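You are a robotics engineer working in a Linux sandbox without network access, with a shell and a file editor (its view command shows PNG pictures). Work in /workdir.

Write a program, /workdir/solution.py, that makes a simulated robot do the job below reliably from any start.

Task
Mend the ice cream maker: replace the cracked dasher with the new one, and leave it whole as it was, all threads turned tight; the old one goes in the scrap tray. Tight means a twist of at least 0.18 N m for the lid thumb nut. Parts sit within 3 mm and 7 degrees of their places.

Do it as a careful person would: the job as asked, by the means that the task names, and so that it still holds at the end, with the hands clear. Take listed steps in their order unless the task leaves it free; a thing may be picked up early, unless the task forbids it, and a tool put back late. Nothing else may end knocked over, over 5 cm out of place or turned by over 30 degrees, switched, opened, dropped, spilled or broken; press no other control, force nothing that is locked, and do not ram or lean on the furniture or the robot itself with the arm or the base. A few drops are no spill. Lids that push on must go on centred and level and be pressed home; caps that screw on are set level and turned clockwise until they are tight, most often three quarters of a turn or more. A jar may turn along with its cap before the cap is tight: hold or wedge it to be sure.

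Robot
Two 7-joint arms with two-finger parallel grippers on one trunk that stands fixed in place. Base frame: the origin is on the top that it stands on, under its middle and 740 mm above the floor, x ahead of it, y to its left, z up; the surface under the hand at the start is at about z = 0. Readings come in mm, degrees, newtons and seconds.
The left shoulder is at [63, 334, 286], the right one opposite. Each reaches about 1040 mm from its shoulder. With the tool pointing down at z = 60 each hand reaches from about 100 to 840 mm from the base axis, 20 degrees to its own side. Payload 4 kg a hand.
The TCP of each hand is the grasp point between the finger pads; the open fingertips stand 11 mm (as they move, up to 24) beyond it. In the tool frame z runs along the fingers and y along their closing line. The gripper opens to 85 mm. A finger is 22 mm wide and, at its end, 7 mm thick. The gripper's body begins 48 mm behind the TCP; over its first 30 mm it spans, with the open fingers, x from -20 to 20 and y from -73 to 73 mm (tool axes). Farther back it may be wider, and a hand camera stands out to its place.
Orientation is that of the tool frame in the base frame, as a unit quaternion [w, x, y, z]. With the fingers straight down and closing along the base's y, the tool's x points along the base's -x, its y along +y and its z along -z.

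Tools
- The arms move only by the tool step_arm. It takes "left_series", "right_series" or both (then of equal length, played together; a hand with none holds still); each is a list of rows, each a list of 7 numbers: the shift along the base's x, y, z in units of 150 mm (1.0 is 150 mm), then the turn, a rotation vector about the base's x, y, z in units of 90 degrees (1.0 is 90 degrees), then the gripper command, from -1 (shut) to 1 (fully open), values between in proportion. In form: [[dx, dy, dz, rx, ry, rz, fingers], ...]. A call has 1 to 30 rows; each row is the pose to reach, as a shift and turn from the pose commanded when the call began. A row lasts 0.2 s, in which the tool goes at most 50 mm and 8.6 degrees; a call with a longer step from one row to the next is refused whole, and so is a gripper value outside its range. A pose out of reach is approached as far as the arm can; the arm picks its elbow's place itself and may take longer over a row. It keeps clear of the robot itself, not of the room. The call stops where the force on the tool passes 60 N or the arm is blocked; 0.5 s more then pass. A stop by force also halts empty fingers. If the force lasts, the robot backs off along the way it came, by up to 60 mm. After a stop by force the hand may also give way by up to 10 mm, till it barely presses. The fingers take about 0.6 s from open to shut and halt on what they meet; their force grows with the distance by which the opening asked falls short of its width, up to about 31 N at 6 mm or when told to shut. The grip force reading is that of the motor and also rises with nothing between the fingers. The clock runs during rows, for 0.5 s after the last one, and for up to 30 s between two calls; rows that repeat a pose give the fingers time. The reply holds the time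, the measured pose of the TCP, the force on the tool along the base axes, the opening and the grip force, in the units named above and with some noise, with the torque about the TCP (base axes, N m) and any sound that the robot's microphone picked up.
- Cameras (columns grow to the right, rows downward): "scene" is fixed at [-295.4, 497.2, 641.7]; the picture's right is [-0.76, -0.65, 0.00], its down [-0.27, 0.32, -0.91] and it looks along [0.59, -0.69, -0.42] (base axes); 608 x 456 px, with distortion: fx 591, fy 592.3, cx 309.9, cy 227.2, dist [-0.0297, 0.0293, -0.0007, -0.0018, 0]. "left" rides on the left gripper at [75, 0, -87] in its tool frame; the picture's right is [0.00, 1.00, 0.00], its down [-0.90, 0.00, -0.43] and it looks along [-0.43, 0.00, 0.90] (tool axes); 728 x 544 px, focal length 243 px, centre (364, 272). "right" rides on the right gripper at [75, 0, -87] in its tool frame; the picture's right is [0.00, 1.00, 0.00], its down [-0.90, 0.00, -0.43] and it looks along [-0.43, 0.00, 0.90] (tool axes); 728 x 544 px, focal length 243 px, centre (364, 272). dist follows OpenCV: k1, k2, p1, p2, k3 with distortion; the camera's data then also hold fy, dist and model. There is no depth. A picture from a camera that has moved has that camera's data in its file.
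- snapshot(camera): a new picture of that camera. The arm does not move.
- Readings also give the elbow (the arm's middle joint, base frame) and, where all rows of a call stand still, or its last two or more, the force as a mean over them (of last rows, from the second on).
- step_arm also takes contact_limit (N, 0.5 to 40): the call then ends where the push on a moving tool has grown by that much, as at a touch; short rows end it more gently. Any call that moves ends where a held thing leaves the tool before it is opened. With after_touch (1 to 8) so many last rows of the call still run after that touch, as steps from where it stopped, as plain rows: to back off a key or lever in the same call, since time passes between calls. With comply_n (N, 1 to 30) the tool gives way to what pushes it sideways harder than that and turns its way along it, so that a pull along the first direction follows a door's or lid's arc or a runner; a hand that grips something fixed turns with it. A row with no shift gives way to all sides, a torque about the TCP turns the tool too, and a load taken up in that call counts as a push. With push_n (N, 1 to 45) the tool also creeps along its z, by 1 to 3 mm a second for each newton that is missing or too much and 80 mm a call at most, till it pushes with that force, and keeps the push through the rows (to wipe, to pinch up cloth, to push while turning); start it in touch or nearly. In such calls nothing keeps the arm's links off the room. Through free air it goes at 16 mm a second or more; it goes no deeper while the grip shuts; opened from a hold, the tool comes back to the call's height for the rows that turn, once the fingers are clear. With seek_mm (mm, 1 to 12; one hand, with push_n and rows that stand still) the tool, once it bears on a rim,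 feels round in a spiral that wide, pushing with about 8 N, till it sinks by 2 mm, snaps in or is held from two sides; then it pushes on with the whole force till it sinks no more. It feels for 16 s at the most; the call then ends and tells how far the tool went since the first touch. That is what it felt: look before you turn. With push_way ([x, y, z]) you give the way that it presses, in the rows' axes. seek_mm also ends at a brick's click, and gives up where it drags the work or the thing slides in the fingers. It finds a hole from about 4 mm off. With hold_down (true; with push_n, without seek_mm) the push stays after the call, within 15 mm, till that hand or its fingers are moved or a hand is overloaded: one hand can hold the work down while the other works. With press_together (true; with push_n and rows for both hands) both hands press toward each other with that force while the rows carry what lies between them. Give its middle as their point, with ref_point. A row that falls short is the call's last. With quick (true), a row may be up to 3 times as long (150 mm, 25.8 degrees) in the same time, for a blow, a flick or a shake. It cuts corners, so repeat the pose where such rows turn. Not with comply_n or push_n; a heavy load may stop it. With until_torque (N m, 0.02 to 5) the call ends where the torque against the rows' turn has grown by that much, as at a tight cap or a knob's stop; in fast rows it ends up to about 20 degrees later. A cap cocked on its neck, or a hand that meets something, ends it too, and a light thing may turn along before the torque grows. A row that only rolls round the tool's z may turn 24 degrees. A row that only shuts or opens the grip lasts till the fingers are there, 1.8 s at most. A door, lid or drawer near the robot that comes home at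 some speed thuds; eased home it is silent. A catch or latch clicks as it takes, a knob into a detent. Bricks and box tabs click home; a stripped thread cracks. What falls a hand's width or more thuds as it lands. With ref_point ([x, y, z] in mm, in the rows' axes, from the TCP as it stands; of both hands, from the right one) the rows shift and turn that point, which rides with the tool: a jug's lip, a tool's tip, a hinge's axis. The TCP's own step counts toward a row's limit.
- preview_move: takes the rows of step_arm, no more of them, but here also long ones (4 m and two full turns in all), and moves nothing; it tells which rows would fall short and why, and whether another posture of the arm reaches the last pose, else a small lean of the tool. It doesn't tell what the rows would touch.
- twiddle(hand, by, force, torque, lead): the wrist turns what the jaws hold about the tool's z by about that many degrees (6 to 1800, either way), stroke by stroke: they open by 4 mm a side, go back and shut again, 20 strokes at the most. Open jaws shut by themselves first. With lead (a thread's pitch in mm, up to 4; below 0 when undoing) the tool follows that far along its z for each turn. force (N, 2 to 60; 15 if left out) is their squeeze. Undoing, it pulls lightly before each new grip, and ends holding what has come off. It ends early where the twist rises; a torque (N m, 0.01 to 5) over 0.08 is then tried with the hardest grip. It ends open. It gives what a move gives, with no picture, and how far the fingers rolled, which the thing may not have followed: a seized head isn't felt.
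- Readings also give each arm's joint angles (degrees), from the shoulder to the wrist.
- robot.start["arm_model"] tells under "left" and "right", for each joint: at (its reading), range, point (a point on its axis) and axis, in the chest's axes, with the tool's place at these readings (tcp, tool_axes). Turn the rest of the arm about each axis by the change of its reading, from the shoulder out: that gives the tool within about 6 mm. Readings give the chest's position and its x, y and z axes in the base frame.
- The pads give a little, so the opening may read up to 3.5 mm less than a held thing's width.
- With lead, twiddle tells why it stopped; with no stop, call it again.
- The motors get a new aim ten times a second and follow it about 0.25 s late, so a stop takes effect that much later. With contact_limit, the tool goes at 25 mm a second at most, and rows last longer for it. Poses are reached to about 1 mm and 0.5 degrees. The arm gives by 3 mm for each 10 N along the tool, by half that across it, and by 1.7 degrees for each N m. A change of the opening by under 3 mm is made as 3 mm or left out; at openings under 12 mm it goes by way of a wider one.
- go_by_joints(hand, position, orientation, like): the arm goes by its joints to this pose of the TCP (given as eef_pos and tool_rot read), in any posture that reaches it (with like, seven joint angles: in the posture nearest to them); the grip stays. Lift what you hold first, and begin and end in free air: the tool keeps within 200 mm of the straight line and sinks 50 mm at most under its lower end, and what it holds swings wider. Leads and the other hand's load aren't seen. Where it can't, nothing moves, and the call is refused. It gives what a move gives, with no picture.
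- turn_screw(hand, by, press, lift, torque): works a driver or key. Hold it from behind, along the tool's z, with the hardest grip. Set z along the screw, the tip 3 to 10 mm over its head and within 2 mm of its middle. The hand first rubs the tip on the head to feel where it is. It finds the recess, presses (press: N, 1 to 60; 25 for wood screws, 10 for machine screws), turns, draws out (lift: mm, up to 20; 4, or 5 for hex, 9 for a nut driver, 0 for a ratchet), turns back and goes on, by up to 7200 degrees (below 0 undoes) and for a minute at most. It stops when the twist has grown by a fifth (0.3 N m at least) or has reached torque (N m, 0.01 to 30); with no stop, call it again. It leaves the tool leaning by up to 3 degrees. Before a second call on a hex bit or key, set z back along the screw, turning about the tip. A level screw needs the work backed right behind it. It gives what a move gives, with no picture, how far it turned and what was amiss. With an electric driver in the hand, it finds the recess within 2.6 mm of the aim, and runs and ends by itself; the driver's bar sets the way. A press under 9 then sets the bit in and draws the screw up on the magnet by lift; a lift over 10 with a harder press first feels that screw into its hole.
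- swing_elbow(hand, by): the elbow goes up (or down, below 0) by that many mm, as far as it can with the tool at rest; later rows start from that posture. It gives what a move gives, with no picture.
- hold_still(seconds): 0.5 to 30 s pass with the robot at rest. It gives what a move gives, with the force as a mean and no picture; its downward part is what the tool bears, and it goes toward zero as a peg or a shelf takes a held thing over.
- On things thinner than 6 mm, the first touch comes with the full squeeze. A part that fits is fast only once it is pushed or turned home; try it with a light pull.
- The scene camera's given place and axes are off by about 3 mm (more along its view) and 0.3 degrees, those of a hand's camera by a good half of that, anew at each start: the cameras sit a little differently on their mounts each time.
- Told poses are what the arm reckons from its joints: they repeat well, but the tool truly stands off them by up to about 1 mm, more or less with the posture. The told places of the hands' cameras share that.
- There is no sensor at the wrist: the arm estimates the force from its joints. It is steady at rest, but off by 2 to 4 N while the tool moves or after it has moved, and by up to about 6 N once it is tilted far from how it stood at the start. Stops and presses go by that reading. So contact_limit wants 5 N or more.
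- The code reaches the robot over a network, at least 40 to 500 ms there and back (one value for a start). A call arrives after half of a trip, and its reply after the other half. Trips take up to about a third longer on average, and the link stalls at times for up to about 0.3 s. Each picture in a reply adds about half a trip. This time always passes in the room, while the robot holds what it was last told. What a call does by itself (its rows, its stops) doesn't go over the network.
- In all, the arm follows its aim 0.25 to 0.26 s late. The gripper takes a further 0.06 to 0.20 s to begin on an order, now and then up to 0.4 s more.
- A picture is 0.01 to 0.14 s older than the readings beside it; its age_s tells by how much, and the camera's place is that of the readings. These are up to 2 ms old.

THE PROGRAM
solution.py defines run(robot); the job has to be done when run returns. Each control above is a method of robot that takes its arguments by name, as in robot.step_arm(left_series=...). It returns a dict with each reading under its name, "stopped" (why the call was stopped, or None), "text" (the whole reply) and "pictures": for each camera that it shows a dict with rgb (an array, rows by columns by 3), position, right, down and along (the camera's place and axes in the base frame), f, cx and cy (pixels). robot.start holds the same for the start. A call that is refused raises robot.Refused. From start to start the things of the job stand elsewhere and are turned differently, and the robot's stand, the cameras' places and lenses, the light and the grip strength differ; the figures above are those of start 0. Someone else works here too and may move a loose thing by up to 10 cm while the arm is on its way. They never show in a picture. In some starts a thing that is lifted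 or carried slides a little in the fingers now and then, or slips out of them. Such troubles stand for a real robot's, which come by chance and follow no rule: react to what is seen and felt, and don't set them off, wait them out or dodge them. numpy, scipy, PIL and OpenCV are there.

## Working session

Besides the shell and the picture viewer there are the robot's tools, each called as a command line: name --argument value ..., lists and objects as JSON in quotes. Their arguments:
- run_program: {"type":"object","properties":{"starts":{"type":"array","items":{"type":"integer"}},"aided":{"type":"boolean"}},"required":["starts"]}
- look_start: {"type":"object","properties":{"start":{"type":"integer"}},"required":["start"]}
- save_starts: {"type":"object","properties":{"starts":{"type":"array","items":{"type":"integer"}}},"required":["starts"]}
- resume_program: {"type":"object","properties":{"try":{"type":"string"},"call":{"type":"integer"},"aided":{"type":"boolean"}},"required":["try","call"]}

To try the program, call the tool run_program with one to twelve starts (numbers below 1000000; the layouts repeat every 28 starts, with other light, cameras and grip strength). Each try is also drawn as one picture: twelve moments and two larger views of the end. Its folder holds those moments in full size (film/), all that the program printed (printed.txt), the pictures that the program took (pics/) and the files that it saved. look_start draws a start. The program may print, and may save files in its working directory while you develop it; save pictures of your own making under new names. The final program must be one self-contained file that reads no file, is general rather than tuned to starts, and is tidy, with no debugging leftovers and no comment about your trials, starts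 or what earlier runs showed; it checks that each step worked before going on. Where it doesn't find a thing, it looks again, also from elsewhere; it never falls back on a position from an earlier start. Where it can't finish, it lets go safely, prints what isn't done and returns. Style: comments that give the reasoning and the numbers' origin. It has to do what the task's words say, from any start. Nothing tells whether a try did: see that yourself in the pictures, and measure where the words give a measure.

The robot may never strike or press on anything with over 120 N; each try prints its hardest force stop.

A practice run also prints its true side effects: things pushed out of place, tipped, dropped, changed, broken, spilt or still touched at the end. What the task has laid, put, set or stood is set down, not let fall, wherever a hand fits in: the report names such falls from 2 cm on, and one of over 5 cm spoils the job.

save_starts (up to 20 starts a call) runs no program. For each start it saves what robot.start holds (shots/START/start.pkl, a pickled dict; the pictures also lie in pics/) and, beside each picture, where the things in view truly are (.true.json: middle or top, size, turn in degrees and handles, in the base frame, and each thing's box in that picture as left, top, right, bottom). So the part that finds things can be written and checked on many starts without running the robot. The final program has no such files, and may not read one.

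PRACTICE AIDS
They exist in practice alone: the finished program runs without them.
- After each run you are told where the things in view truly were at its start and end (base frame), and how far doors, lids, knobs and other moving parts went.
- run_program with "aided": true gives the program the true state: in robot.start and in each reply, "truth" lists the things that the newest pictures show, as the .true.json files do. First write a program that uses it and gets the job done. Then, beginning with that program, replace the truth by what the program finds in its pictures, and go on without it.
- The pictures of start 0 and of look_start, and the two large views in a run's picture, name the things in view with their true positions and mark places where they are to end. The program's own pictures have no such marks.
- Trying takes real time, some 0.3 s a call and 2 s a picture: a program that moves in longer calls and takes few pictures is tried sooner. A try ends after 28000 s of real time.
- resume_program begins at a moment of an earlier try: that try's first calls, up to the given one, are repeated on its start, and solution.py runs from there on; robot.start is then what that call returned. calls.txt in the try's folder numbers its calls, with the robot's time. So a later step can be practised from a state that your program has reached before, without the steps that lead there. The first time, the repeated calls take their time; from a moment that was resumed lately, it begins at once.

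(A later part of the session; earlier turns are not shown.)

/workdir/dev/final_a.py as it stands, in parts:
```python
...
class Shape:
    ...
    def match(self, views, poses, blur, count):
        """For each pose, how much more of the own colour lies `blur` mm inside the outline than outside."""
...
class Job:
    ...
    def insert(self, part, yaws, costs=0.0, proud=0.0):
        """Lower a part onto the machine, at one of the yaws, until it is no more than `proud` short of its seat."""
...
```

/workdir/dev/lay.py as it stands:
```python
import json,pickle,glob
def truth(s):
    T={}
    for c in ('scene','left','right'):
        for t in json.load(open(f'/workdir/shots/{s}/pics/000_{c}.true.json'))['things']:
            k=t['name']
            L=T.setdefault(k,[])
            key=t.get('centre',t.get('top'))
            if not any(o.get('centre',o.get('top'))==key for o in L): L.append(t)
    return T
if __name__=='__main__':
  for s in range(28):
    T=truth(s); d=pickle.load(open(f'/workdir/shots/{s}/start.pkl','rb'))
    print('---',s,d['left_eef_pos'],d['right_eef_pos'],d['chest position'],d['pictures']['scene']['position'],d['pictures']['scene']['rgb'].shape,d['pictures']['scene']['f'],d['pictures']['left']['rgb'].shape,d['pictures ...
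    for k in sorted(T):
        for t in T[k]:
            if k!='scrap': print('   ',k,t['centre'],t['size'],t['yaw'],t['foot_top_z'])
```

```bash
cd /workdir && sed -n 1,420p dev/src/50_job.py
```

```text
# ------------------------------------------------------------------------------------------ job

PITCH = 1.0  # mm a turn: the studs are M6
THREAD = 1080.0  # degrees from a nut's first bite to its seat
SHORT = 7.0  # degrees; a stroke that strains a tight nut without dragging the machine far
TIGHT = 0.25  # N m: the 0.18 asked for, and a margin
SPRING = 1.7  # degrees that the arm gives for each N m
SEARCH = np.array(list(product(range(150, 901, 250), range(-625, 626, 250), [0])))  # a look shows over 250 mm square


class Job:
    def __init__(self, robot):
        self.robot, self.world = robot, World()
        self.arms = [Arm(robot, 'left'), Arm(robot, 'right')]
        self.planner, self.eyes = Planner(self.world, self.arms), Eyes(robot, self.world)
        self.first_views = [self.eyes.look(arm, robot.start) for arm in self.arms]
        self.first_pose = None  # the machine's

    # ---- looking

    def survey(self):
        """Look over the table with both hands from high up, and find the large things."""
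        views = list(self.first_views)
        for arm in self.arms:  # up and back from the leaflet's top, whose place is not known yet
            if arm.pose[2, 3] < 360:
                arm.step((*(arm.shoulder[:2] - arm.pose[:2, 3]) / 6, 370 - arm.pose[2, 3]))
        for arm in sorted(self.arms, key=lambda arm: arm.sign * arm.pose[1, 3]):
            self.planner.travel(arm, shift(340, arm.sign * 200, 390) @ turn(z=180) @ DOWN)
            views.append(self.eyes.look(arm))
        self.world.table = table_outline(views)
        views = [view for view in views if view.glare < 0.15] or views
        for thing in self.world.bases * 2:  # in the second round, each is seen among all the others
            pose = self.eyes.find(thing, views)
            if pose is not None:
                self.world.settle(thing, pose)
        self.search_lost()
        self.first_pose = self.world.tub.pose

    def look_at(self, point, height, views):
        """Add to some views one of a point from a new side, if a hand can get it."""
        arm, tool = self.planner.outlook(point, height, views) or (None, None)
        if arm:
            self.planner.go(arm, tool)
            if arm.load is None and arm.opening < OPEN:
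                arm.jaws(OPEN)
            views.append(self.eyes.look(arm))

    def search(self, thing):
        """Look for a thing from one place after another: round where it was last, then all over the table."""
        near = [getattr(thing, 'fell_from', None), None if thing.local is None else thing.centre(thing.pose)]
        points, views = [point for point in near if point is not None for _ in range(3)], []
        first = points[0] if points else SEARCH.max(0) * (1, 0, 0)  # the survey sees least of the far end
        grid = SEARCH[insets(SEARCH, self.world.table).min(1) > -100]
        for point in *points, *grid[np.argsort(norm(grid - first, axis=1))]:
            self.look_at(point, 330, views)
            pose = self.eyes.find(thing, views[-3:]) if len(views) > 1 else None
            if pose is not None and thing in self.world.parts:  # how it lies shows only from close by
                close = []
                for _ in range(3):
                    self.look_at(thing.centre(pose), apply(pose, thing.corners)[:, 2].max() + 90, close)
                pose = self.eyes.find(thing, close)
            if pose is not None:
                return pose
        raise Trouble(f'the {thing.name} is not to be seen')

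    def search_lost(self):
        for thing in self.world.things:
            if thing.lost:
                self.world.settle(thing, self.search(thing))

    def confirm(self, view, thing):
        """Take a thing's exact place from a picture; if it is not where it was, the plan is void."""
        before = thing.pose
        if not self.eyes.follow(thing, view):
            thing.lost = True
            raise Trouble(f'the {thing.name} is not where it was')
        if apart(before, thing.pose, 15, 10):
            thing.lost = thing in self.world.parts and thing.on is None  # it may have been tipped, too
            raise Trouble(f'the {thing.name} has moved')

    def inspect(self, arm, part):
        """See that a part is in its place, and what it stands on, too."""
        view, local = self.eyes.look(arm), part.local
        for thing in dict.fromkeys((part.root, part)):
            self.confirm(view, thing)
        if part.on is self.world.tub and part not in self.world.dashers and not apart(local, part.local, 2, 5):
            part.local = local  # the whole machine's outline places it better than its own does

    # ---- taking

    def approach(self, part, arm, grip, width):
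        """Look at a part from just above it and bring the open fingers round it."""
        self.planner.go(arm, shift(z=min(HOVER, part.lift)) @ part.pose @ grip)
        if arm.opening < OPEN:
            arm.jaws(OPEN)
        self.inspect(arm, part)
        tool = part.pose @ grip
        part.width, arm.opening = width, width + SPARE
        arm.move(shift(z=45) @ tool)
        if arm.feel(tool[2, 3]) > 3:
            part.lost = True
            self.planner.blocked.append(tool)
            raise Trouble(f'the fingers met something on their way to the {part.name}')
        if part.threaded and self.planner.doubt < 1.5:  # after repeated trouble the job itself comes first
            self.drag_back(arm, part)

    def drag_back(self, arm, nut):
        """Should the machine have swung round in the work, bring it back by the nut between the fingers."""
        tub, grip = self.world.tub, inv(nut.pose) @ arm.aim
        way, rotation = difference(tub.pose, self.first_pose)
        if norm(rotation) > 15 and norm(way) < 30:  # further off, it stands where someone else has put it
            arm.grip(nut)
            arm.move(self.first_pose @ inv(tub.pose) @ arm.aim, mm=4, degrees=3)
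            arm.jaws(nut.width + 12)
            tub.rest(None, self.first_pose)
            self.confirm(self.eyes.look(arm), tub)
            arm.move(nut.pose @ grip)

    def pick(self, part, arm, grip, width):
        if part.on is arm:
            return
        self.approach(part, arm, grip, width)
        if part.threaded:
            self.unscrew(arm, part)
        else:
            arm.grip(part)
        height, (entry, lift) = arm.pose[2, 3], (part.entry, part.lift) if part.on is self.world.tub else (15, HOVER)
        part.origin = part.on, part.local
        part.on, part.local, arm.load = arm, inv(grip), part
        if arm.feel(height + entry) > 3:
            arm.feel(height)
            (part.on, part.local), arm.load = part.origin, None
            raise Trouble(f'the {part.name} does not come free')
        arm.step((0, 0, height + lift - arm.pose[2, 3]))

    def take(self, part, *goal):
        """Get a part into a hand that can bring it to a goal, if need be by way of the table."""
        for _ in range(5):
            plan = self.planner.carry(part, *goal)
            if plan:
                return self.pick(part, *plan)
            self.lay_aside(part, goal)
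        raise Trouble(f'neither hand can bring the {part.name} to its place')

    # ---- putting

    def bring(self, part, base, places, costs):
        """Carry a held part to over the best of the places and look at both; gives that place as seen now."""
        arm, world = part.on, self.world
        for _ in range(3):
            held = part.local
            place, cost = self.planner.goal(arm, part, held, part.width, base, places, costs)
            if np.isinf(cost):
                break
            pose = place if base is None else base.pose @ place
            hover = shift(z=part.lift if base is world.tub else HOVER) @ pose @ inv(held)
            closing = base is world.tub and part is world.lid
            self.planner.go(arm, hover @ PEEK if closing else hover)
            view = self.eyes.look(arm)
            self.eyes.follow(part, view)
            if base is not None:
                self.confirm(view, base)
            if closing:
                self.confirm(view, world.new)
                if not self.stands(world.new):
                    raise Trouble('the new dasher no longer stands straight')
            if not apart(held, part.local, 12, 6):
                return place if base is None else base.pose @ place
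        raise Trouble(f'the {part.name} cannot be brought to its place as it is held')

    def release(self, arm, part, base, pose):
        arm.load = None
        part.rest(base, pose)
        arm.jaws(part.width + SPARE)
        arm.step((0, 0, HOVER), mm=20)

    def set_down(self, part, base, places, costs):
        """Put a held part on the table or in the tray, letting go only once it rests there."""
        arm, pose = part.on, self.bring(part, base, places, costs)
        tool = pose @ inv(part.local)
        arm.move(shift(z=40) @ tool)
        # A dasher that lies tips in the fingers under 3 N, too little to feel: it is taken by height.
        beyond = 2 if part in self.world.dashers else 8
        if arm.feel(tool[2, 3] + 8) > 3 or abs(arm.feel(tool[2, 3], 2, beyond)) > 7:
            self.planner.blocked.append(tool)
            raise Trouble(f'the {part.name} did not come to rest at the height expected')
        if part in self.world.dashers:  # let go, its shaft sinks level
            pose[:3, :3] = turn(*np.degrees(np.cross((0, 0, pose[2, 2]), pose[:3, 2])))[:3, :3] @ pose[:3, :3]
        self.release(arm, part, base, pose)
        self.inspect(arm, part)

    def lay_aside(self, part, *goals):
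        """Put a part on a free place of the table, in the handiest stance that a hand can give it.

        If that is not upright, the place is one from which it can go on to a goal or to a handier stance.
        """
        for stance in part.stances:
            places, costs = self.planner.spots(part, stance)
            goal = None, places, costs + (self.planner.onward(part, places, goals) if stance[2, 2] < 1 else 0)
            plan, goals = self.planner.carry(part, *goal), (*goals, goal)
            if plan:
                self.pick(part, *plan)
                return self.set_down(part, *goal)
        self.shove(part)

    def shove(self, part):
        """Push a part that lies too close to something to be gripped into the open, and find it there."""
        plan = part.on is None and self.planner.shove(part)
        if not plan:
            raise Trouble(f'neither hand can lay the {part.name} aside')
        arm, tool, lift, way = plan
        self.planner.go(arm, shift(z=lift) @ tool)
        arm.jaws(0)
        part.lost = True
        if arm.feel(tool[2, 3], 3) < 3:
            arm.step(way, mm=5, contact_limit=10)
            part.local = shift(*(arm.pose - tool)[:2, 3]) @ part.local
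            arm.step(-way / 10)
        arm.step((0, 0, lift))
        self.search_lost()

    def insert(self, part, yaws, costs=0.0, proud=0.0):
        """Lower a part onto the machine, at one of the yaws, until it is no more than `proud` short of its seat."""
        goal = self.world.tub, part.seat @ turn(z=np.array(yaws)), costs + np.zeros(len(yaws))
        self.take(part, *goal)
        arm, pose = part.on, self.bring(part, *goal)
        height, held = part.entry, part.local
        arm.move(shift(z=part.lift) @ pose @ inv(held))
        for nudge in part.nudges:
            tool = pose @ nudge @ inv(part.local)
            arm.move(shift(z=height + 5) @ tool)
            height = proud + arm.feel(tool[2, 3] + proud, 2 if height < 30 else 3, beyond=5)
            if abs(height - proud) < 3:
                return arm, pose
            arm.step((0, 0, 4))
            self.eyes.follow(part, self.eyes.look(arm))  # it may have slid in the fingers
            if height < proud or apart(held, part.local, 3 if proud else 15, 7):
                break
        raise Trouble(f'the {part.name} stops {height:.0f} mm off its seat')

    def fit(self, part, yaws, costs=0.0):
        arm, pose = self.insert(part, yaws, costs)
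        arm.step((0, 0, -5), mm=1.5, contact_limit=10)  # press it home
        self.release(arm, part, self.world.tub, pose)
        self.inspect(arm, part)

    def stands(self, dasher):
        """Whether a dasher stands in the can as it should; left to lean, it would tip by 9 degrees."""
        return dasher.on is self.world.tub and tilt_between(dasher.local, dasher.seat) < 2.5 and not all(
            apart(dasher.local, dasher.seat @ turn(z=yaw), 4, 4) for yaw in (0, 180))

    # ---- threads

    def leeway(self, arm, nut):
        """How far the hand over a nut may turn from where it is: clockwise (below 0) and anticlockwise."""
        low, high, cost = self.planner.sweep(arm, nut)
        if not np.isfinite(cost):
            raise Trouble(f'there is no room to turn the {nut.name}')
        middle = ((low + high) / 2 - yaw_of(arm.pose) + 180) % 360 - 180
        half = max((high - low) / 2 - 30 * self.planner.doubt, 50)  # after trouble, keep off the ends
        return middle - half, middle + half

    def wind(self, arm, nut, angle):
        """Turn a nut by an angle (positive undoes it) in strokes as long as the room allows, or until it binds.

        The fingers are round the nut at the start, open or shut, and hold it at the end.
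        """
        low, high = self.leeway(arm, nut)
        yaw, way, left = 0.0, np.sign(angle), abs(angle)
        guard = {'until_torque': 0.4} if angle < -20 else {'hold': 2}
        while left > 0:
            room = high - yaw if way > 0 else yaw - low
            wanted = min(left, high - low)
            if room < (min(wanted, 60) if arm.opening == 0 else wanted):
                arm.jaws(nut.width + 12)
                back = max(wanted, 90) - room  # so short strokes follow on, past the corners where the pads slip
                arm.roll(-way * back)
                yaw, room = yaw - way * back, room + back
            if arm.opening > 0:
                arm.grip(nut)
            stroke, before = way * min(left, room), yaw_of(arm.pose)
            if arm.roll(stroke, stroke / 360 * PITCH, **guard):
                stroke, left = 10 - (before - yaw_of(arm.pose) + 10) % 360, 0
            yaw, left, nut.wound = yaw + stroke, left - abs(stroke), nut.wound - stroke

    @staticmethod
    def holds(arm):
        """Try a gripped nut with a light pull: on its thread it resists with the tub's weight."""
        arm.step(hold=2)
        slack = arm.force[2]
        arm.step((0, 0, 3), hold=3)
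        pull = slack - arm.force[2]
        arm.step((0, 0, -3))
        return pull > 4

    def unscrew(self, arm, nut):
        for _ in range(3):  # a tight nut is eased loose: a jerk can drag the machine
            self.wind(arm, nut, SHORT)
        for angle in (THREAD + 120, *[240] * 6):
            self.wind(arm, nut, angle)
            if not self.holds(arm):
                nut.threaded = False
                return
        raise Trouble(f'the {nut.name} does not come off')

    def tighten(self, arm, nut):
        """Turn a nut on until it is tight, the last of the way in short strokes.

        The twist shows in how far the arm springs on as the fingers open. One reading may be far off,
        so eight strokes have to show it: by then the pads slip on the nut, which the thread can bear.
        Should the tub turn along instead, which takes 0.45 N m, the nut is tight as well.
        """
        tub, before, firm = self.world.tub, self.world.tub.pose, 0
        for stroke in range(90):
            self.wind(arm, nut, -max(THREAD - 20 - nut.wound, SHORT))
            strained = arm.pose
            arm.jaws(nut.width + 12)
            twist = difference(arm.pose, strained)[1][2] / SPRING
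            if twist > TIGHT:
                firm += 1
                if firm == 8 or self.eyes.follow(tub, self.eyes.look(arm)) and apart(before, tub.pose, 9, 6):
                    return
            if stroke == 15 and firm < 3:  # it may never have caught the thread
                arm.grip(nut)
                nut.threaded = self.holds(arm)
                if not nut.threaded:
                    break
        raise Trouble(f'the {nut.name} does not get tight')

    # ---- the steps

    def take_off(self, part):
        for _ in range(4):
            if part.on is None and abs(part.pose[2, 3]) < 3 and part.pose[2, 2] > 0.99:
                return
            self.lay_aside(part)
        raise Trouble(f'the {part.name} does not stand on the table')

    def scrap(self, part):
        if part.on is self.world.tray:
            return
        # Lying along the tray with its foot on the floor (4 mm up), the shaft rising by 9 degrees:
        # that keeps the fingertips off the floor and leaves the dasher 1 cm to sink.
        along, skew, end, face = np.array(list(product((-10, 0, 10), range(-30, 31, 10), (0, 180), (90, -90)))).T
        lying = shift(z=9) @ turn(z=end + skew) @ turn(y=81) @ turn(z=face)
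        corners = apply(lying, part.corners)[..., :2]
        places = shift(along) @ shift(*-(corners.min(1) + corners.max(1)).T / 2) @ lying
        goal = self.world.tray, places, np.abs(along) / 10 + np.abs(skew) / 20
        self.take(part, *goal)
        self.set_down(part, *goal)

    def stand(self, dasher):
        # A hand that cannot give it the right yaw stands it at another, and it is then taken anew.
        yaws = np.arange(0, 360, 30)
        for _ in range(4):
            if self.stands(dasher):
                return
            self.fit(dasher, yaws, 6.0 * (yaws % 180 > 0))
        raise Trouble(f'the {dasher.name} does not stand straight')

    def close(self, lid):
        if not self.stands(self.world.new):
            self.take_off(lid)
            self.stand(self.world.new)
        self.fit(lid, [0])

    def screw_on(self, nut):
        tub, proud = self.world.tub, THREAD / 360 * PITCH
        if nut.threaded:
            plan = self.planner.carry(nut, tub, nut.local[None], np.zeros(1))
            if not plan:
                raise Trouble(f'neither hand can reach the {nut.name}')
            arm = plan[0]
            self.approach(nut, *plan)
        else:
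            arm, pose = self.insert(nut, range(0, 360, 20), proud=proud)
            # The stud now holds it level. However it sat in the fingers, they take it anew by its axis.
            arm.load, nut.threaded, nut.wound = None, True, 0.0
            nut.rest(tub, pose)
            arm.jaws(nut.width + 12)
            upright = shift(z=proud) @ pose @ nut.grasps[0].tools[0]
            arm.move(shift(*upright[:3, 3]) @ turn(z=yaw_of(arm.pose) + 180) @ DOWN)
        self.tighten(arm, nut)
        self.release(arm, nut, tub, nut.pose)
        if nut.wound < 360:
            self.take_off(nut)
            raise Trouble(f'the {nut.name} bound long before its seat')

    def crown(self, crank):
        self.fit(crank, [(yaw_of(self.world.new.local) + 45) % 90 - 45])  # its hole has to match the dasher's square

    def steps(self):
        world = self.world
        return [('find the things', self.survey),
                *[(f'take off the {part.name}', self.take_off, part) for part in (world.crank, *world.nuts, world.lid)],
                ('lay the cracked dasher in the scrap tray', self.scrap, world.old),
                ('put in the new dasher', self.stand, world.new),
                ('put on the lid', self.close, world.lid),
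                *[(f'screw the {nut.name} tight', self.screw_on, nut) for nut in world.nuts],
                ('put on the crank', self.crown, world.crank)]
```

```bash
cd /workdir && sed -n 420,520p dev/src/50_job.py; cat dev/src/60_run.py; cat dev/log.py; ls runs | tail -30; cat runs/053_start212/calls.txt | sed -n 30,70p | cut -c1-200
```

```text
    # ---- carrying them out

    def back_off(self):
        """Raise the hands from their work: a held dasher has to clear the tub, the fingers the crank."""
        for arm in self.arms:
            if arm.load is None and arm.opening == 0:
                arm.jaws(min(arm.gap + SPARE, OPEN))
            height = 310 if arm.load in self.world.dashers else 270
            if arm.pose[2, 3] < height - 5:
                arm.feel(min(height, arm.pose[2, 3] + 140))

    def let_go(self):
        """Lower what a hand still holds until it touches, and leave it there."""
        for arm in self.arms:
            if arm.load:
                arm.feel(arm.pose[2, 3] - apply(arm.load.pose, arm.load.corners)[:, 2].min())
                self.release(arm, arm.load, None, arm.load.pose)

    def attempt(self, name, step, *arguments):
        """Carry out a step; after trouble, look for what is lost and plan the step anew."""
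        for again in range(12):
            self.planner.doubt = 3.5 * ramp(again, 1, 8)
            try:
                if again:
                    self.back_off()
                    self.search_lost()
                if again % 2:  # a fresh look and a fresh grip may help
                    self.lay_down()
                    self.search_lost()
                step(*arguments)
                return True
            except (Trouble, self.robot.Refused) as trouble:
                print(f'Trying to {name}: {trouble}.')
        return False

    def lay_down(self):
        """Put aside what a hand holds; it did not behave as expected, so how it lies is left in doubt."""
        for part in self.world.parts:
            if isinstance(part.on, Arm) and part not in self.world.dashers:
                self.lay_aside(part)
                part.lost = True

    def run(self):
        steps = self.steps()
        while steps and self.attempt(*steps[0]):
            steps.pop(0)
        for ending in (self.back_off, self.lay_down, self.let_go, self.back_off):
            try:
                ending()
            except (Trouble, self.robot.Refused) as trouble:
                print(f'Clearing the hands: {trouble}.')
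        if steps:
            print('Not done: ' + '; '.join(step[0] for step in steps) + '.')


def run(robot):
    Job(robot).run()


# ================= development only: logging =================
import pickle, time, sys
np.set_printoptions(suppress=True, precision=1, linewidth=250)
_LOG = open('log.txt', 'w'); _LOOKS = []; _S = {'clock': 0, 'n': 0, 'step': ''}
def log(*a): print(*a, file=_LOG, flush=True)
_call = Arm.call
def _where():
    f = sys._getframe(2); n = []
    while f and len(n) < 3:
        if f.f_code.co_name not in ('step', 'call', 'wrapped'): n.append(f.f_code.co_name)
        f = f.f_back
    return '<'.join(n)
def call(self, control, **a):
    w = _where()
    def wrapped(**a):
        r = control(**a); self.read(r); _S['clock'] = r['clock']; _S['n'] += 1
        extra = [l[:110] for l in r['text'].split('\n') if not l.startswith(('left_', 'right_', 'chest', 'clock', 'left joints', 'right joints'))]
        extra = ['TOUCH' if 'changed by as much' in l else l for l in extra]
        e = Rotation.from_matrix((self.pose @ DOWN)[:3, :3]).as_euler('xyz', degrees=True)
        log('%3d %5.1f' % (_S['n'], r['clock']), self.side[0], w, self.pose[:3, 3], e, 'f', self.force, 'tz', r[self.side + '_torque'][2], 'gap', self.gap, 'q', self.joints.round().astype(int), *extra)
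        return r
    return _call(self, wrapped, **a)
Arm.call = call
def _state(world):
    return {t.name: (None if t.on is None else getattr(t.on, 'name', None) or t.on.side, t.local) for t in world.bases + world.parts}
class _Spy:
    def __init__(s, robot): s._r = robot
    def __getattr__(s, n): return getattr(s._r, n)
    def snapshot(s, camera):
        r = s._r.snapshot(camera=camera); _S['n'] += 1; job = _S['job']
        t = r.get('truth'); _S['truth'] = t = t['things'] if isinstance(t, dict) else t
        p = r['pictures'][camera]; name = 'look%03d.png' % len(_LOOKS)
        cv2.imwrite(name, np.ascontiguousarray(p['rgb'][..., ::-1]))
        _LOOKS.append(dict(file=name, camera=camera, picture={k: v for k, v in p.items() if k != 'rgb'}, truth=t, step=_S['step'], where=_where(), call=_S['n'],
                           state=_state(job.world), table=job.world.table, arms={a.side: (a.pose, a.gap, a.joints, a.opening) for a in job.arms}))
        pickle.dump(_LOOKS, open('looks.pkl', 'wb')); log('%3d LOOK' % _S['n'], name, camera, _where())
        return r
_attempt = Job.attempt
def attempt(self, name, step, *a):
    _S['step'] = name; log('====', name, 'call', _S['n'])
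    def step2(*a):
        try: step(*a)
        except Trouble as t: log('!!!! TROUBLE', t); raise
    return _attempt(self, name, step2, *a)
Job.attempt = attempt
_NAMES = {'tub': 'ice cream tub', 'crank': 'ice cream crank', 'lid': 'ice cream lid', 'first thumb nut': 'lid thumb nut', 'second thumb nut': 'lid thumb nut', 'leaflet': 'ice cream leaflet'}
def _err(thing, pose):
    c = [(np.array(t['centre']) - thing.centre(pose), t) for t in _S.get('truth') or [] if t['name'] == _NAMES.get(thing.name, thing.name)]
    if not c: return ''
    d, t = min(c, key=lambda x: norm(x[0])); return 'true-est %s yaw %d/%.1f tilt %d/%.1f' % (d, t['yaw'], yaw_of(pose), t['tilt'], tilt_between(pose, np.eye(4)))
_follow, _find, _fit = Eyes.follow, Eyes.find, Shape.fit
def fit(self, *a, **k):
    r = _fit(self, *a, **k); _S['shares'].append(r[1]); return r
def follow(self, thing, view):
    P = thing.pose; _S['shares'] = []; ok = _follow(self, thing, view)
    log('      follow', thing.name, ok, '%.2f' % max(_S['shares']), 'moved', *difference(P, thing.pose), _err(thing, thing.pose)); return ok
def find(self, thing, views, *a):
    _S['shares'] = [0]; P = _find(self, thing, views, *a)
    log('      find', thing.name, '%.2f' % max(_S['shares']), *(() if P is None else (P[:3, 3], _err(thing, P)))); return P
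Eyes.follow, Eyes.find, Shape.fit = follow, find, fit
def run(robot):
    pickle.dump(dict(robot.start), open('start.pkl', 'wb'))
    job = _S['job'] = Job(_Spy(robot)); t0 = time.process_time()
    job.run(); print('t', _S['clock']); log('cpu', time.process_time() - t0)
_jaws = Arm.jaws
def jaws(self, opening):
    f = sys._getframe(1); P = self.pose; _jaws(self, opening)
    if f.f_code.co_name == 'tighten': log('TWIST wound %.0f twist %.2f' % (f.f_locals['nut'].wound, difference(self.pose, P)[1][2] / SPRING))
Arm.jaws = jaws
051_start96
052_start200
052_start201
052_start202
052_start203
052_start204
052_start205
052_start206
052_start207
052_start208
052_start209
052_start210
052_start211
053_start212
053_start213
053_start214
053_start215
053_start216
053_start217
053_start218
053_start219
053_start220
053_start221
053_start222
053_start223
054_start212
055_start212
056_start212
057_start212
058_start212
30 95.8 s step_arm
31 97.3 s step_arm
32 98.6 s step_arm
33 99.8 s step_arm
34 101.1 s step_arm
35 103.8 s step_arm
36 105.1 s step_arm
37 111.1 s step_arm
38 112.5 s step_arm
39 118.7 s step_arm
40 120.0 s step_arm
41 125.9 s step_arm
42 127.3 s step_arm
43 133.6 s step_arm
44 134.8 s step_arm
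45 140.6 s step_arm
46 142.1 s step_arm
47 148.4 s step_arm
48 149.8 s step_arm
49 152.7 s step_arm
50 154.0 s step_arm
51 157.2 s step_arm
52 158.5 s step_arm
53 160.0 s step_arm
54 160.9 s step_arm
55 162.2 s step_arm
56 163.2 s step_arm
57 164.3 s step_arm
58 171.1 s go_by_joints
59 171.2 s snapshot
60 172.4 s step_arm
61 173.8 s step_arm
62 177.0 s step_arm
63 178.9 s step_arm
64 180.2 s step_arm
65 183.9 s step_arm
66 185.5 s step_arm
67 187.0 s step_arm
68 188.6 s step_arm
69 192.2 s go_by_joints
70 192.3 s snapshot
```

```bash
cd /workdir && ls runs/049_start105; grep -m5 "q \[" runs/049_start105/log.txt | cut -c1-300; cat dev/fakeall.sh; wc -l dev/*.py | tail -60
```

```text
calls.txt
film
film.png
log.txt
look000.png
look001.png
look002.png
look003.png
look004.png
look005.png
look006.png
look007.png
look008.png
look009.png
look010.png
look011.png
look012.png
look013.png
look014.png
look015.png
look016.png
look017.png
look018.png
look019.png
look020.png
look021.png
look022.png
look023.png
look024.png
look025.png
look026.png
look027.png
look028.png
look029.png
look030.png
look031.png
look032.png
look033.png
look034.png
look035.png
look036.png
look037.png
look038.png
look039.png
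look040.png
look041.png
look042.png
look043.png
look044.png
look045.png
look046.png
look047.png
look048.png
look049.png
look050.png
look051.png
look052.png
look053.png
looks.pkl
pics
printed.txt
solution.py
start.pkl
  1   5.3 r swing<swing<travel [ 352.2 -156.7  378.5] [ -0.   -1.  -89.8] f [0.1 1.2 0.7] tz 0.01 gap 85.1 q [ 16   4 -17  89   2  87  57]
  2  10.4 r swing<swing<travel [ 339.5 -200.   389.7] [  0.2   0.  179.9] f [-0.2  0.9 -0.5] tz -0.07 gap 85.1 q [ 14   0 -11  92   0  89 -25]
  4  20.0 l swing<travel<survey [339.7 199.6 390.7] [  0.    0.3 180. ] f [-1.2 -0.2 -0.4] tz 0.05 gap 85.1 q [ 10  -1 -15  92   0  89 -25]
  6  45.1 l swing<travel<go [250.6 330.4 400.2] [  0.   -0.1 180. ] f [-0.5 -0.1 -0.3] tz 0.17 gap 85.1 q [  1 -17   1 103   0  94   0]
  7  50.7 r swing<travel<go [ 569.6 -124.9  329.8] [ -0.1  -0.1 -90.2] f [0.  1.4 0.9] tz 0.01 gap 85.1 q [21 34 -2 55  1 91 68]
export OMP_NUM_THREADS=1; cd /workdir; (python3 dev/fake.py $1 $(seq 0 13) > /tmp/a.txt 2>&1 &  sleep 1; python3 dev/fake.py $1 $(seq 14 27) > /tmp/b.txt 2>&1; wait); cat /tmp/a.txt /tmp/b.txt | grep -v '^Not done' | cut -c1-220
    39 dev/aid.py
    43 dev/cal.py
    38 dev/cal2.py
    15 dev/cal3.py
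    24 dev/cols.py
    16 dev/crop.py
    54 dev/dims.py
    82 dev/ds.py
    96 dev/fake.py
    32 dev/fakedrop.py
    31 dev/fakeone.py
  1611 dev/final_a.py
    43 dev/geo.py
    34 dev/kin.py
    17 dev/lay.py
    67 dev/lib0.py
    71 dev/log.py
    15 dev/mont.py
    11 dev/moved.py
    13 dev/nuts.py
    21 dev/plotlay.py
    21 dev/prev.py
     9 dev/probes.py
    11 dev/ramp.py
     2 dev/sub.py
     9 dev/t1.py
     8 dev/t10.py
     9 dev/t11.py
     6 dev/t12.py
    11 dev/t13.py
    13 dev/t2.py
    10 dev/t3.py
    39 dev/t4.py
    12 dev/t5.py
    21 dev/t6.py
    15 dev/t7.py
    26 dev/t8.py
    10 dev/t9.py
    15 dev/test_turn.py
    16 dev/tfind.py
    16 dev/tfind2.py
    14 dev/tfol.py
     8 dev/tfol2.py
    23 dev/x1.py
    14 dev/x2.py
    11 dev/x3.py
     6 dev/x4.py
     6 dev/x5.py
  2734 total
```

```bash
cd /workdir && cat > dev/j3.py <<'EOF'
import re,sys,glob,numpy as np
for f in sorted(sum((glob.glob('runs/%s*/log.txt'%p) for p in sys.argv[1:]),[])):
    mx=0;w='';prev=None;big=[]
    last={}
    for l in open(f):
        m=re.match(r'\s*(\d+)\s+\S+ (\w) (\S+) .* q \[([^\]]*)\]',l)
        if not m: continue
        q=np.array(m.group(4).split(),float)
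        if abs(q[2])>mx: mx=abs(q[2]);w=m.group(1)+' '+m.group(3)
        if m.group(3).startswith('swing') and m.group(2) in last and abs(last[m.group(2)][2])>45 and int(m.group(1))>4: big.append((int(m.group(1)),int(last[m.group(2)][2]),int(last[m.group(2)][1])))
        last[m.group(2)]=q
    print(f.split('/')[1],mx,w,big)
EOF
python3 dev/j3.py 047 048 049 050
```

```text
047_start83 78.0 82 roll<wind<unscrew [(56, -46, 8), (96, -74, 5)]
047_start85 66.0 2 survey<step2<attempt [(5, -66, 12), (57, -50, 15), (98, -48, 10)]
047_start86 62.0 38 roll<wind<unscrew [(6, 56, -30), (291, -50, 41)]
047_start87 101.0 56 travel<go<bring [(5, 54, 11), (57, -101, 16), (98, 46, 38)]
047_start88 73.0 546 roll<wind<tighten [(615, -52, 0)]
047_start89 119.0 56 travel<go<bring [(57, -119, 28), (98, -46, 21)]
047_start90 50.0 2 survey<step2<attempt [(5, 50, 10)]
047_start91 61.0 57 pick<lay_aside<take_off [(59, 56, -4), (100, 47, 27)]
047_start92 75.0 2 survey<step2<attempt [(5, 75, 9)]
047_start93 82.0 1 survey<step2<attempt [(5, -50, 0), (8, -46, 1), (58, -76, 5), (99, 47, 22)]
047_start94 100.0 2 survey<step2<attempt [(5, -100, 27), (6, -48, 13)]
047_start95 65.0 622 roll<wind<tighten [(5, 59, -4), (103, -48, -1)]
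048_start100 114.0 59 travel<go<bring [(6, -93, 23), (7, -49, 12), (60, -114, 28), (101, -52, 11)]
048_start101 122.0 58 travel<go<bring [(6, 90, 9), (59, -122, 27), (99, -47, 22)]
048_start102 49.0 39 roll<wind<unscrew [(107, -49, 11)]
048_start103 62.0 1 survey<step2<attempt [(98, -56, 5)]
048_start104 51.0 156 roll<wind<unscrew []
048_start105 49.0 85 travel<go<bring [(86, 49, 27)]
048_start90 52.0 381 roll<wind<tighten [(5, 50, 10)]
048_start95 63.0 86 roll<wind<unscrew [(5, 59, -4), (103, -47, 0)]
048_start96 60.0 105 travel<go<bring [(106, -60, 10)]
048_start97 63.0 98 travel<go<bring [(99, -63, 10)]
048_start98 87.0 56 travel<go<bring [(57, -87, 9)]
048_start99 59.0 1 survey<step2<attempt [(141, -46, 12)]
049_start104 52.0 43 roll<wind<unscrew []
049_start105 49.0 61 travel<go<bring [(62, 49, 27)]
049_start106 74.0 1 survey<step2<attempt [(5, -74, 14)]
049_start107 54.0 77 roll<wind<unscrew [(59, 50, 26)]
049_start108 76.0 1 survey<step2<attempt [(5, 76, 2), (112, 46, 33)]
049_start109 83.0 55 travel<go<bring [(56, -83, 8)]
049_start110 101.0 56 travel<go<bring [(57, -101, 15), (99, -51, 27)]
049_start111 83.0 96 pick<lay_aside<take_off [(97, -83, 8)]
049_start112 114.0 97 travel<go<bring [(57, -57, 0), (99, -87, 4)]
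049_start113 65.0 2 survey<step2<attempt [(5, -65, 17), (57, -50, 16), (98, -50, 11)]
049_start114 63.0 2 survey<step2<attempt [(5, 63, 15), (100, -47, 15)]
049_start115 101.0 56 travel<go<bring [(5, 56, -30), (57, -101, 16)]
050_start100 114.0 75 travel<go<bring [(6, -93, 23), (7, -48, 12), (76, -114, 28), (134, -51, 16)]
050_start96 58.0 139 travel<go<bring [(140, -58, 10)]
```

```bash
cd /workdir && cat runs/058_start212/log.txt | cut -c1-220 | head -30; cat runs/057_start212/log.txt | cut -c1-220 | head -30; cat dev/x5.py; cat runs/053_start212/printed.txt; cat dev/fake.py
```

```text
def run(robot):
    job = _S['job'] = Job.__new__(Job); arm = Arm(robot, 'right'); arm.opening = 0
    print(arm.pose[:3, 3], '%.1f' % yaw_of(arm.pose), 'f', arm.force, 'gap', arm.gap, arm.joints, robot.start.get('stopped'), robot.start['left_eef_pos'])
    t = robot.snapshot(camera='right')['truth']; t = t['things'] if isinstance(t, dict) else t
    print([(x['name'][-4:], x['centre'], x['yaw'], x['tilt']) for x in t if x['name'][-3:] in ('nut', 'tub', 'lid')])
    pickle.dump(dict(robot.start), open('start.pkl', 'wb'))
Trying to take off the first thumb nut: the first thumb nut did not come to rest at the height expected.
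Trying to take off the first thumb nut: the first thumb nut did not come to rest at the height expected.
Trying to take off the first thumb nut: the right arm did not arrive: None.
Trying to take off the first thumb nut: the right arm did not arrive: None.
Trying to take off the first thumb nut: the right arm did not arrive: None.
Trying to take off the first thumb nut: the right arm did not arrive: None.
Trying to take off the second thumb nut: the tub is not where it was.
Trying to take off the second thumb nut: the tub is not to be seen.
Trying to take off the second thumb nut: the tub is not to be seen.
Trying to take off the second thumb nut: the tub is not to be seen.
Trying to take off the second thumb nut: the tub is not to be seen.
Trying to take off the second thumb nut: the tub is not to be seen.
Trying to take off the second thumb nut: the tub is not to be seen.
Trying to take off the second thumb nut: the tub is not to be seen.
Trying to take off the second thumb nut: the tub is not to be seen.
Trying to take off the second thumb nut: the tub is not to be seen.
Trying to take off the second thumb nut: the tub is not to be seen.
Trying to take off the second thumb nut: the tub is not to be seen.
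Not done: take off the second thumb nut; take off the lid; lay the cracked dasher in the scrap tray; put in the new dasher; put on the lid; screw the first thumb nut tight; screw the second thumb nut tight; put on the crank.
"""kinematic stand-in for the robot, to try the planner on all layouts"""
import sys,pickle,time,glob; sys.path.insert(0,'/workdir/dev')
from lay import truth
src=''.join(open(f).read() for f in sorted(glob.glob('/workdir/dev/src/[0-9]*.py')))
open('/tmp/fake_src.py','w').write(src); exec(compile(src,'/tmp/fake_src.py','exec'))
from kin import Kin
np.set_printoptions(suppress=True,precision=1,linewidth=200)
class Fake:
    class Refused(Exception): pass
    def __init__(s,n):
        s.start=pickle.load(open(f'/workdir/shots/{n}/start.pkl','rb')); s.K={h:Kin(s.start,h) for h in('left','right')}
        s.q={h:s.K[h].q0.copy() for h in s.K}; s.gap={h:85. for h in s.K}; s.t=0; s.warn=[]; s.carried={}
    def reply(s,text='',stopped=None):
        r={'text':text,'stopped':stopped,'clock':s.t}
        for h in s.K:
            p,R,J,P=s.K[h].fk(s.q[h]); q=Rotation.from_matrix(R).as_quat()
            r.update({h+'_eef_pos':p,h+'_tool_rot':[q[3],*q[:3]],h+'_joint angles':s.q[h].copy(),h+'_wrist_force':[0,0,0],h+'_torque':[0,0,0],h+'_finger_gap':s.gap[h]})
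        return r
    def ik(s,h,p1,R1):
        for k in range(8):
            p,R,J,P=s.K[h].fk(s.q[h]); J[:3]/=1000; e=np.r_[(p1-p)/1000,Rotation.from_matrix(R1@R.T).as_rotvec()]
            if abs(e).max()<1e-4: break
            s.q[h]+=np.degrees(J.T@np.linalg.solve(J@J.T+1e-5*np.eye(6),e))*(.5 if k==0 else 1)
        r=s.K[h].rng; bad=(s.q[h]<r[:,0])|(s.q[h]>r[:,1])
        if bad.any() or abs(e).max()>2e-3:
            w=f'LIMIT {s.step} {h} j{np.flatnonzero(bad)+1}'
            if w not in s.warn: s.warn.append(w)
    def step_arm(s,left_series=None,right_series=None,**o):
        h='left' if left_series else 'right'; rows=np.array(left_series or right_series); assert len(rows)<=30,len(rows)
        p0,R0=s.K[h].fk(s.q[h])[:2]; arm=s.job.arms[h=='right']; stop=None
        for r in rows:
            d=r[:3]*150
            if arm.load is not None and 'contact_limit' in o:
                P=arm.load.pose; w=s.job.world; seat=w.tub.pose@arm.load.seat
                floor=seat[2,3]+3*(arm.load in w.nuts) if np.linalg.norm((P-seat)[:2,3])<20 else P[2,3]-apply(P,arm.load.corners)[:,2].min()
                if P[2,3]+d[2]<floor: d[2]=floor-P[2,3]; stop='touch'
            s.ik(h,p0+d,Rotation.from_rotvec(r[3:6]*90,degrees=True).as_matrix()@R0); s.t+=.2
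            if stop: break
        s.t+=.8; g=(rows[-1,6]+1)*42.5; s.gap[h]=g if g>1 else s.part.width
        return s.reply(stopped=stop)
    def go_by_joints(s,hand,position,orientation,like):
        arm=s.job.arms[hand=='right']
        if arm.load:
            T=arm.forward(np.linspace(s.q[hand],like,20))[0]; d=s.carried.setdefault(s.step,[0,999,0])
            d[0]+=norm(np.diff(T[:,:3,3],axis=0),axis=1).sum(); d[1]=min(d[1],insets(T[:,:3,3],s.job.world.table).min()); d[2]+=abs(s.q[hand]-like).max()
        s.t+=1+abs(s.q[hand]-like).max()/50; s.q[hand]=np.array(like); s.ik(hand,np.array(position),Rotation.from_quat([*orientation[1:],orientation[0]]).as_matrix()); return s.reply()
    def twiddle(s,hand,**k): s.t+=18; s.gap[hand]=40; return s.reply('rose to the torque')
class Eyes(Eyes):
    def follow(s,*a,**k): return True
    def look(s,arm,reply=None):
        if reply: s.v=super().look(arm,reply)
        return s.v
    def find(s,thing,views,*a,**k): return s.robot.lay[s.world.bases.index(thing)]
def layout(n,rng=None):
    T=truth(n); L=[]
    for k in('ice cream leaflet','ice cream tub','new dasher','scrap'):
        t=T[k][0]; L.append(shift(*t.get('centre',t.get('top'))[:2])@turn(z=t['yaw']))
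    if rng is not None:
        W=World()
        while True:
            M=[shift(*rng.uniform(-40,40,2))@l@turn(z=rng.uniform(-20,20)) for l in L]
            for b,m in zip(W.bases,M): b.local=m
            if min(a.distance(apply(b.pose,b.points)).min() for a in W.bases+[TRUNK] for b in W.bases if a is not b)>25: return M
    return L
def trial(n,rng=None):
    r=Fake(n); r.lay=layout(n,rng); j=r.job=Job(r); log=[]; t0=time.time()
    att=j.attempt
    def attempt(name,step,*a):
        r.step=name; r.part=a[0] if a else getattr(r,"part",None)
        try: step(*a); return True
        except Trouble as t: log.append(f'\n    FAIL {name}: {t} {[(l[:2,3].round(),round(yaw_of(l))) for l in r.lay]}'); return False
    j.attempt=attempt; car=j.planner.carry
    def carry(part,*a):
        p=car(part,*a); log.append('%s%d'%(p[0].side[0].upper(),round(lean_of(part.pose@p[1]))) if p else '-'); return p
    j.planner.carry=carry
    ro=j.planner.route
    def route(arm,target):
        try: return ro(arm,target)
        except Trouble:
            P=j.planner; o=P.other(arm); ob=P.balls(o,o.joints[None]); load=(arm.load,arm.load.local) if arm.load else ()
            for tag,q in(('from',arm.joints[None]),('to',arm.inverse(target[None]))):
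                b=P.balls(arm,q,*load)
                log.append('\n      %s q%s p%s other %.0f (at %s) '%(tag,q[0].round(),arm.forward(q)[0][0,:3,3].round(),P.between(b,ob).min(),o.pose[:3,3].round())+'room %.0f'%P.room(b)[0]+str({t.name:(round((t.distance(b[0])-b[1]).min()),int((t.distance(b[0])-b[1]).argmin())) for t in j.world.placed()+[TRUNK] if t is not arm.load and (t.distance(b[0])-b[1]).min()<25}))
            raise
    j.planner.route=route
    lw=j.leeway; sw={}
    def leeway(arm,nut):
        x=lw(arm,nut); sw[nut.name[0]+r.step[0]]=int(x[1]-x[0]); return x
    j.leeway=leeway
    j.holds=lambda arm: 'screw' in r.step
    j.tighten=lambda arm,nut: (j.wind(arm,nut,-1060),j.wind(arm,nut,-7),arm.jaws(40))
    j.run(); print(n,'sim %d cpu %d'%(r.t,time.time()-t0),*log,min(sw.values(),default=0),r.warn,' '.join('%d/%d'%(v[0],v[2]) for v in r.carried.values()),'inset %d'%min([v[1] for v in r.carried.values()]+[999]),flush=True)
if __name__=='__main__':
    a=sys.argv[1:]; rng=None
    if a and a[0][0]=='r': rng=np.random.default_rng(int(a.pop(0)[1:]))
    for n in map(int,a) if a else range(28): trial(n,rng)
```

```bash
cd /workdir && for d in 054 055 056 057 058; do echo == $d; cat runs/${d}_start212/printed.txt | cut -c1-400; tail -2 runs/${d}_start212/calls.txt; done; grep -n "^ *5[5-9] \|^ *6[0-2] " runs/048_start100/log.txt | cut -c1-220; python3 - <<'EOF'
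import sys; sys.path.insert(0,'dev')
from lay import truth
for k,v in truth(16).items(): print(k,[(t.get('centre'),t.get('yaw')) for t in v])
EOF
```

```text
== 054
[(' tub', [240.0, -137.0, 68.0], -80.0, 0), (' lid', [240.0, -137.0, 134.0], -80.0, 0), (' nut', [225.0, -50.0, 132.0], -80.0, 0), (' nut', [254.0, -223.0, 135.0], 61.0, 0)]
slack [ 254.8 -223.6  153.1] f [-0.3  0.   0.5] gap 27.6
up3 [ 254.7 -223.4  155.5] f [-0.4  0.   0.5] gap 27.6
[(' tub', [240.0, -137.0, 68.0], -80.0, 0), (' lid', [240.0, -137.0, 134.0], -80.0, 0), (' nut', [225.0, -50.0, 132.0], -80.0, 0), (' nut', [254.0, -223.0, 137.0], 61.0, 0)]
back [ 254.5 -223.4  153.3] f [-1.2  0.3  1.5] gap 27.6
up [ 254.6 -223.2  155.3] f [-1.7  0.5  1.2] gap 27.6
up [ 254.2 -223.4  158.5] f [-0.6  0.1  0.4] gap 27.6
up [ 254.3 -223.4  161.7] f [0.3 0.  1.2] gap 27.6
up [ 254.4 -223.3  165.2] f [ 0.6 -0.2  0.8] gap 27.6
up [ 255.  -223.9  167.7] f [ 0.8 -0.5  1.1] gap 27.6
[(' tub', [240.0, -137.0, 68.0], -80.0, 0), (' lid', [240.0, -137.0, 134.0], -80.0, 0), (' nut', [225.0, -50.0, 132.0], -80.0, 0), (' nut', [255.0, -224.0, 150.0], 61.0, 0)]
down [ 254.7 -223.4  152.5] f [-0.3 -0.8  0.4] gap 27.6
[(' tub', [240.0, -137.0, 68.0], -80.0, 0), (' lid', [240.0, -137.0, 134.0], -80.0, 0), (' nut', [225.0, -50.0, 132.0], -80.0, 0), (' nut', [255.0, -223.0, 135.0], 61.0, 0)]
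63 171.4 s step_arm
64 171.6 s snapshot
== 055
start [ 254.5 -223.5  153. ] -171.5 f [0.1 0.  0.9] gap 27.6
None [0.05, -0.11, -0.06]
[(' tub', [240.0, -137.0, 68.0], -80.0, 0), (' lid', [240.0, -137.0, 134.0], -80.0, 0), (' nut', [225.0, -50.0, 132.0], -80.0, 0), (' nut', [254.0, -223.0, 135.0], 61.0, 0)]
slack [ 254.7 -223.4  153.1] -171.5 f [-0.1 -0.2  0.8] gap 27.6
up [ 254.7 -223.3  155.5] -171.5 f [0.3 0.1 0.7] gap 27.6
up [ 254.5 -223.5  158.8] -171.5 f [-0.6  0.6  0.7] gap 27.6
up [ 254.1 -223.5  162.1] -171.5 f [0.  0.4 1.5] gap 27.6
[(' tub', [240.0, -137.0, 68.0], -80.0, 0), (' lid', [240.0, -137.0, 134.0], -80.0, 0), (' nut', [225.0, -50.0, 132.0], -80.0, 0), (' nut', [254.0, -223.0, 144.0], 61.0, 0)]
59 167.0 s step_arm
60 167.2 s snapshot
== 056
start [ 254.3 -224.4  167.2] -171.5 f [-0.1  0.1  0.6] gap 27.6
None [-0.05, -0.16, -0.1]
[(' tub', [240.0, -137.0, 68.0], -80.0, 0), (' lid', [240.0, -137.0, 134.0], -80.0, 0), (' nut', [225.0, -50.0, 132.0], -80.0, 0), (' nut', [254.0, -224.0, 149.0], 61.0, 0)]
slack [ 254.2 -224.2  167.1] -171.5 f [-0.1 -0.3  0.5] gap 27.6
up [ 254.1 -224.2  169.9] -171.5 f [-0.5  0.1  0.5] gap 27.6
up [ 254.4 -223.7  173.4] -171.5 f [ 0.9 -0.2  0. ] gap 27.6
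up [ 254.3 -223.6  175.9] -171.5 f [ 0.1 -0.4  0.5] gap 27.6
[(' tub', [240.0, -137.0, 68.0], -80.0, 0), (' lid', [240.0, -137.0, 134.0], -80.0, 0), (' nut', [225.0, -50.0, 132.0], -80.0, 0), (' nut', [254.0, -224.0, 158.0], 61.0, 0)]
60 168.1 s step_arm
61 168.2 s snapshot
== 057
[ 254.5 -223.9  248.4] -171.5 f [0.  0.4 0.3] gap 27.6 [ -54.5   32.  -114.9  124.    30.2   73.   114.8] None [250.5, 330.2, 400.4]
[(' tub', [240.0, -137.0, 68.0], -80.0, 0), (' lid', [240.0, -137.0, 134.0], -80.0, 0), (' nut', [225.0, -50.0, 132.0], -80.0, 0), (' nut', [254.0, -224.0, 230.0], 61.0, 0)]
57 164.3 s step_arm
58 164.5 s snapshot
== 058
[309.9  59.7  88.5] 60.1 f [ 0.2 -0.4  2.1] gap 26.9 [ 57.1  35.9  -0.1 100.7   0.2  43.3   2.8] None [250.4, 330.2, 400.4]
[(' tub', [223.0, -133.0, 68.0], -96.0, 0), (' lid', [223.0, -133.0, 134.0], -96.0, 0), (' nut', [231.0, -45.0, 132.0], -94.0, 0), (' nut', [310.0, 60.0, 72.0], -74.0, 8)]
58 171.1 s go_by_joints
59 171.2 s snapshot
72: 55 157.6 r holds<unscrew<pick [ 255.6 -223.7  155.8] [0.1 0.1 8.8] f [ 0.5  1.1 -1.3] tz -0.14 gap 27.6 q [-41  27 -89 136  36  50 116]
73: 56 158.3 r holds<unscrew<pick [ 255.5 -223.8  153.3] [ 0.2 -0.   8.8] f [ 2.7  2.3 -1.1] tz -0.07 gap 27.6 q [-40  27 -88 136  36  49 115]
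74: 57 159.5 r feel<pick<lay_aside [ 254.9 -223.8  167.2] [0.1 0.1 8.8] f [ 0.4 -0.1 -1.2] tz -0.09 gap 27.6 q [-44  26 -93 134  34  52 117]
75: 58 160.4 r pick<lay_aside<take_off [ 255.1 -223.6  208.4] [0.1 0.1 8.8] f [-0.7  0.3 -0.5] tz -0.02 gap 27.6 q [ -53   26 -105  129   29   61  121]
76: 59 161.5 r travel<go<bring [ 254.4 -224.3  248.2] [0.2 0.1 8.8] f [ 1.3  0.  -0.5] tz 0.04 gap 27.6 q [ -59   28 -114  124   27   70  121]
77: 60 168.3 r swing<travel<go [310.3  59.6  88.2] [   0.1    0.1 -119.9] f [ 0.3 -0.6 -0.6] tz -0.05 gap 27.6 q [ 57  36  -1 101   1  43   2]
78: 61 LOOK look006.png right look<bring<set_down
80: 62 169.4 r move<set_down<lay_aside [309.9  59.4  68.2] [  -0.1   -0.1 -119.9] f [0.2 1.9 0.5] tz 0.04 gap 27.6 q [ 56  38  -1 102   1  40   2]
ice cream tub [([240.0, -137.0, 68.0], -80.0)]
new dasher [([241.0, -328.0, 82.0], -107.0)]
ice cream lid [([240.0, -137.0, 134.0], -80.0)]
ice cream crank [([244.0, -159.0, 176.0], -80.0)]
lid thumb nut [([225.0, -50.0, 132.0], -80.0), ([255.0, -223.0, 132.0], -80.0)]
cracked dasher [([240.0, -137.0, 94.0], -80.0)]
scrap [(None, -107.0)]
ice cream leaflet [([531.0, -175.0, 133.0], -72.0)]
dasher holder [([241.0, -328.0, 11.0], -107.0)]
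scrap tray [([465.0, 196.0, 15.0], -107.0)]
```

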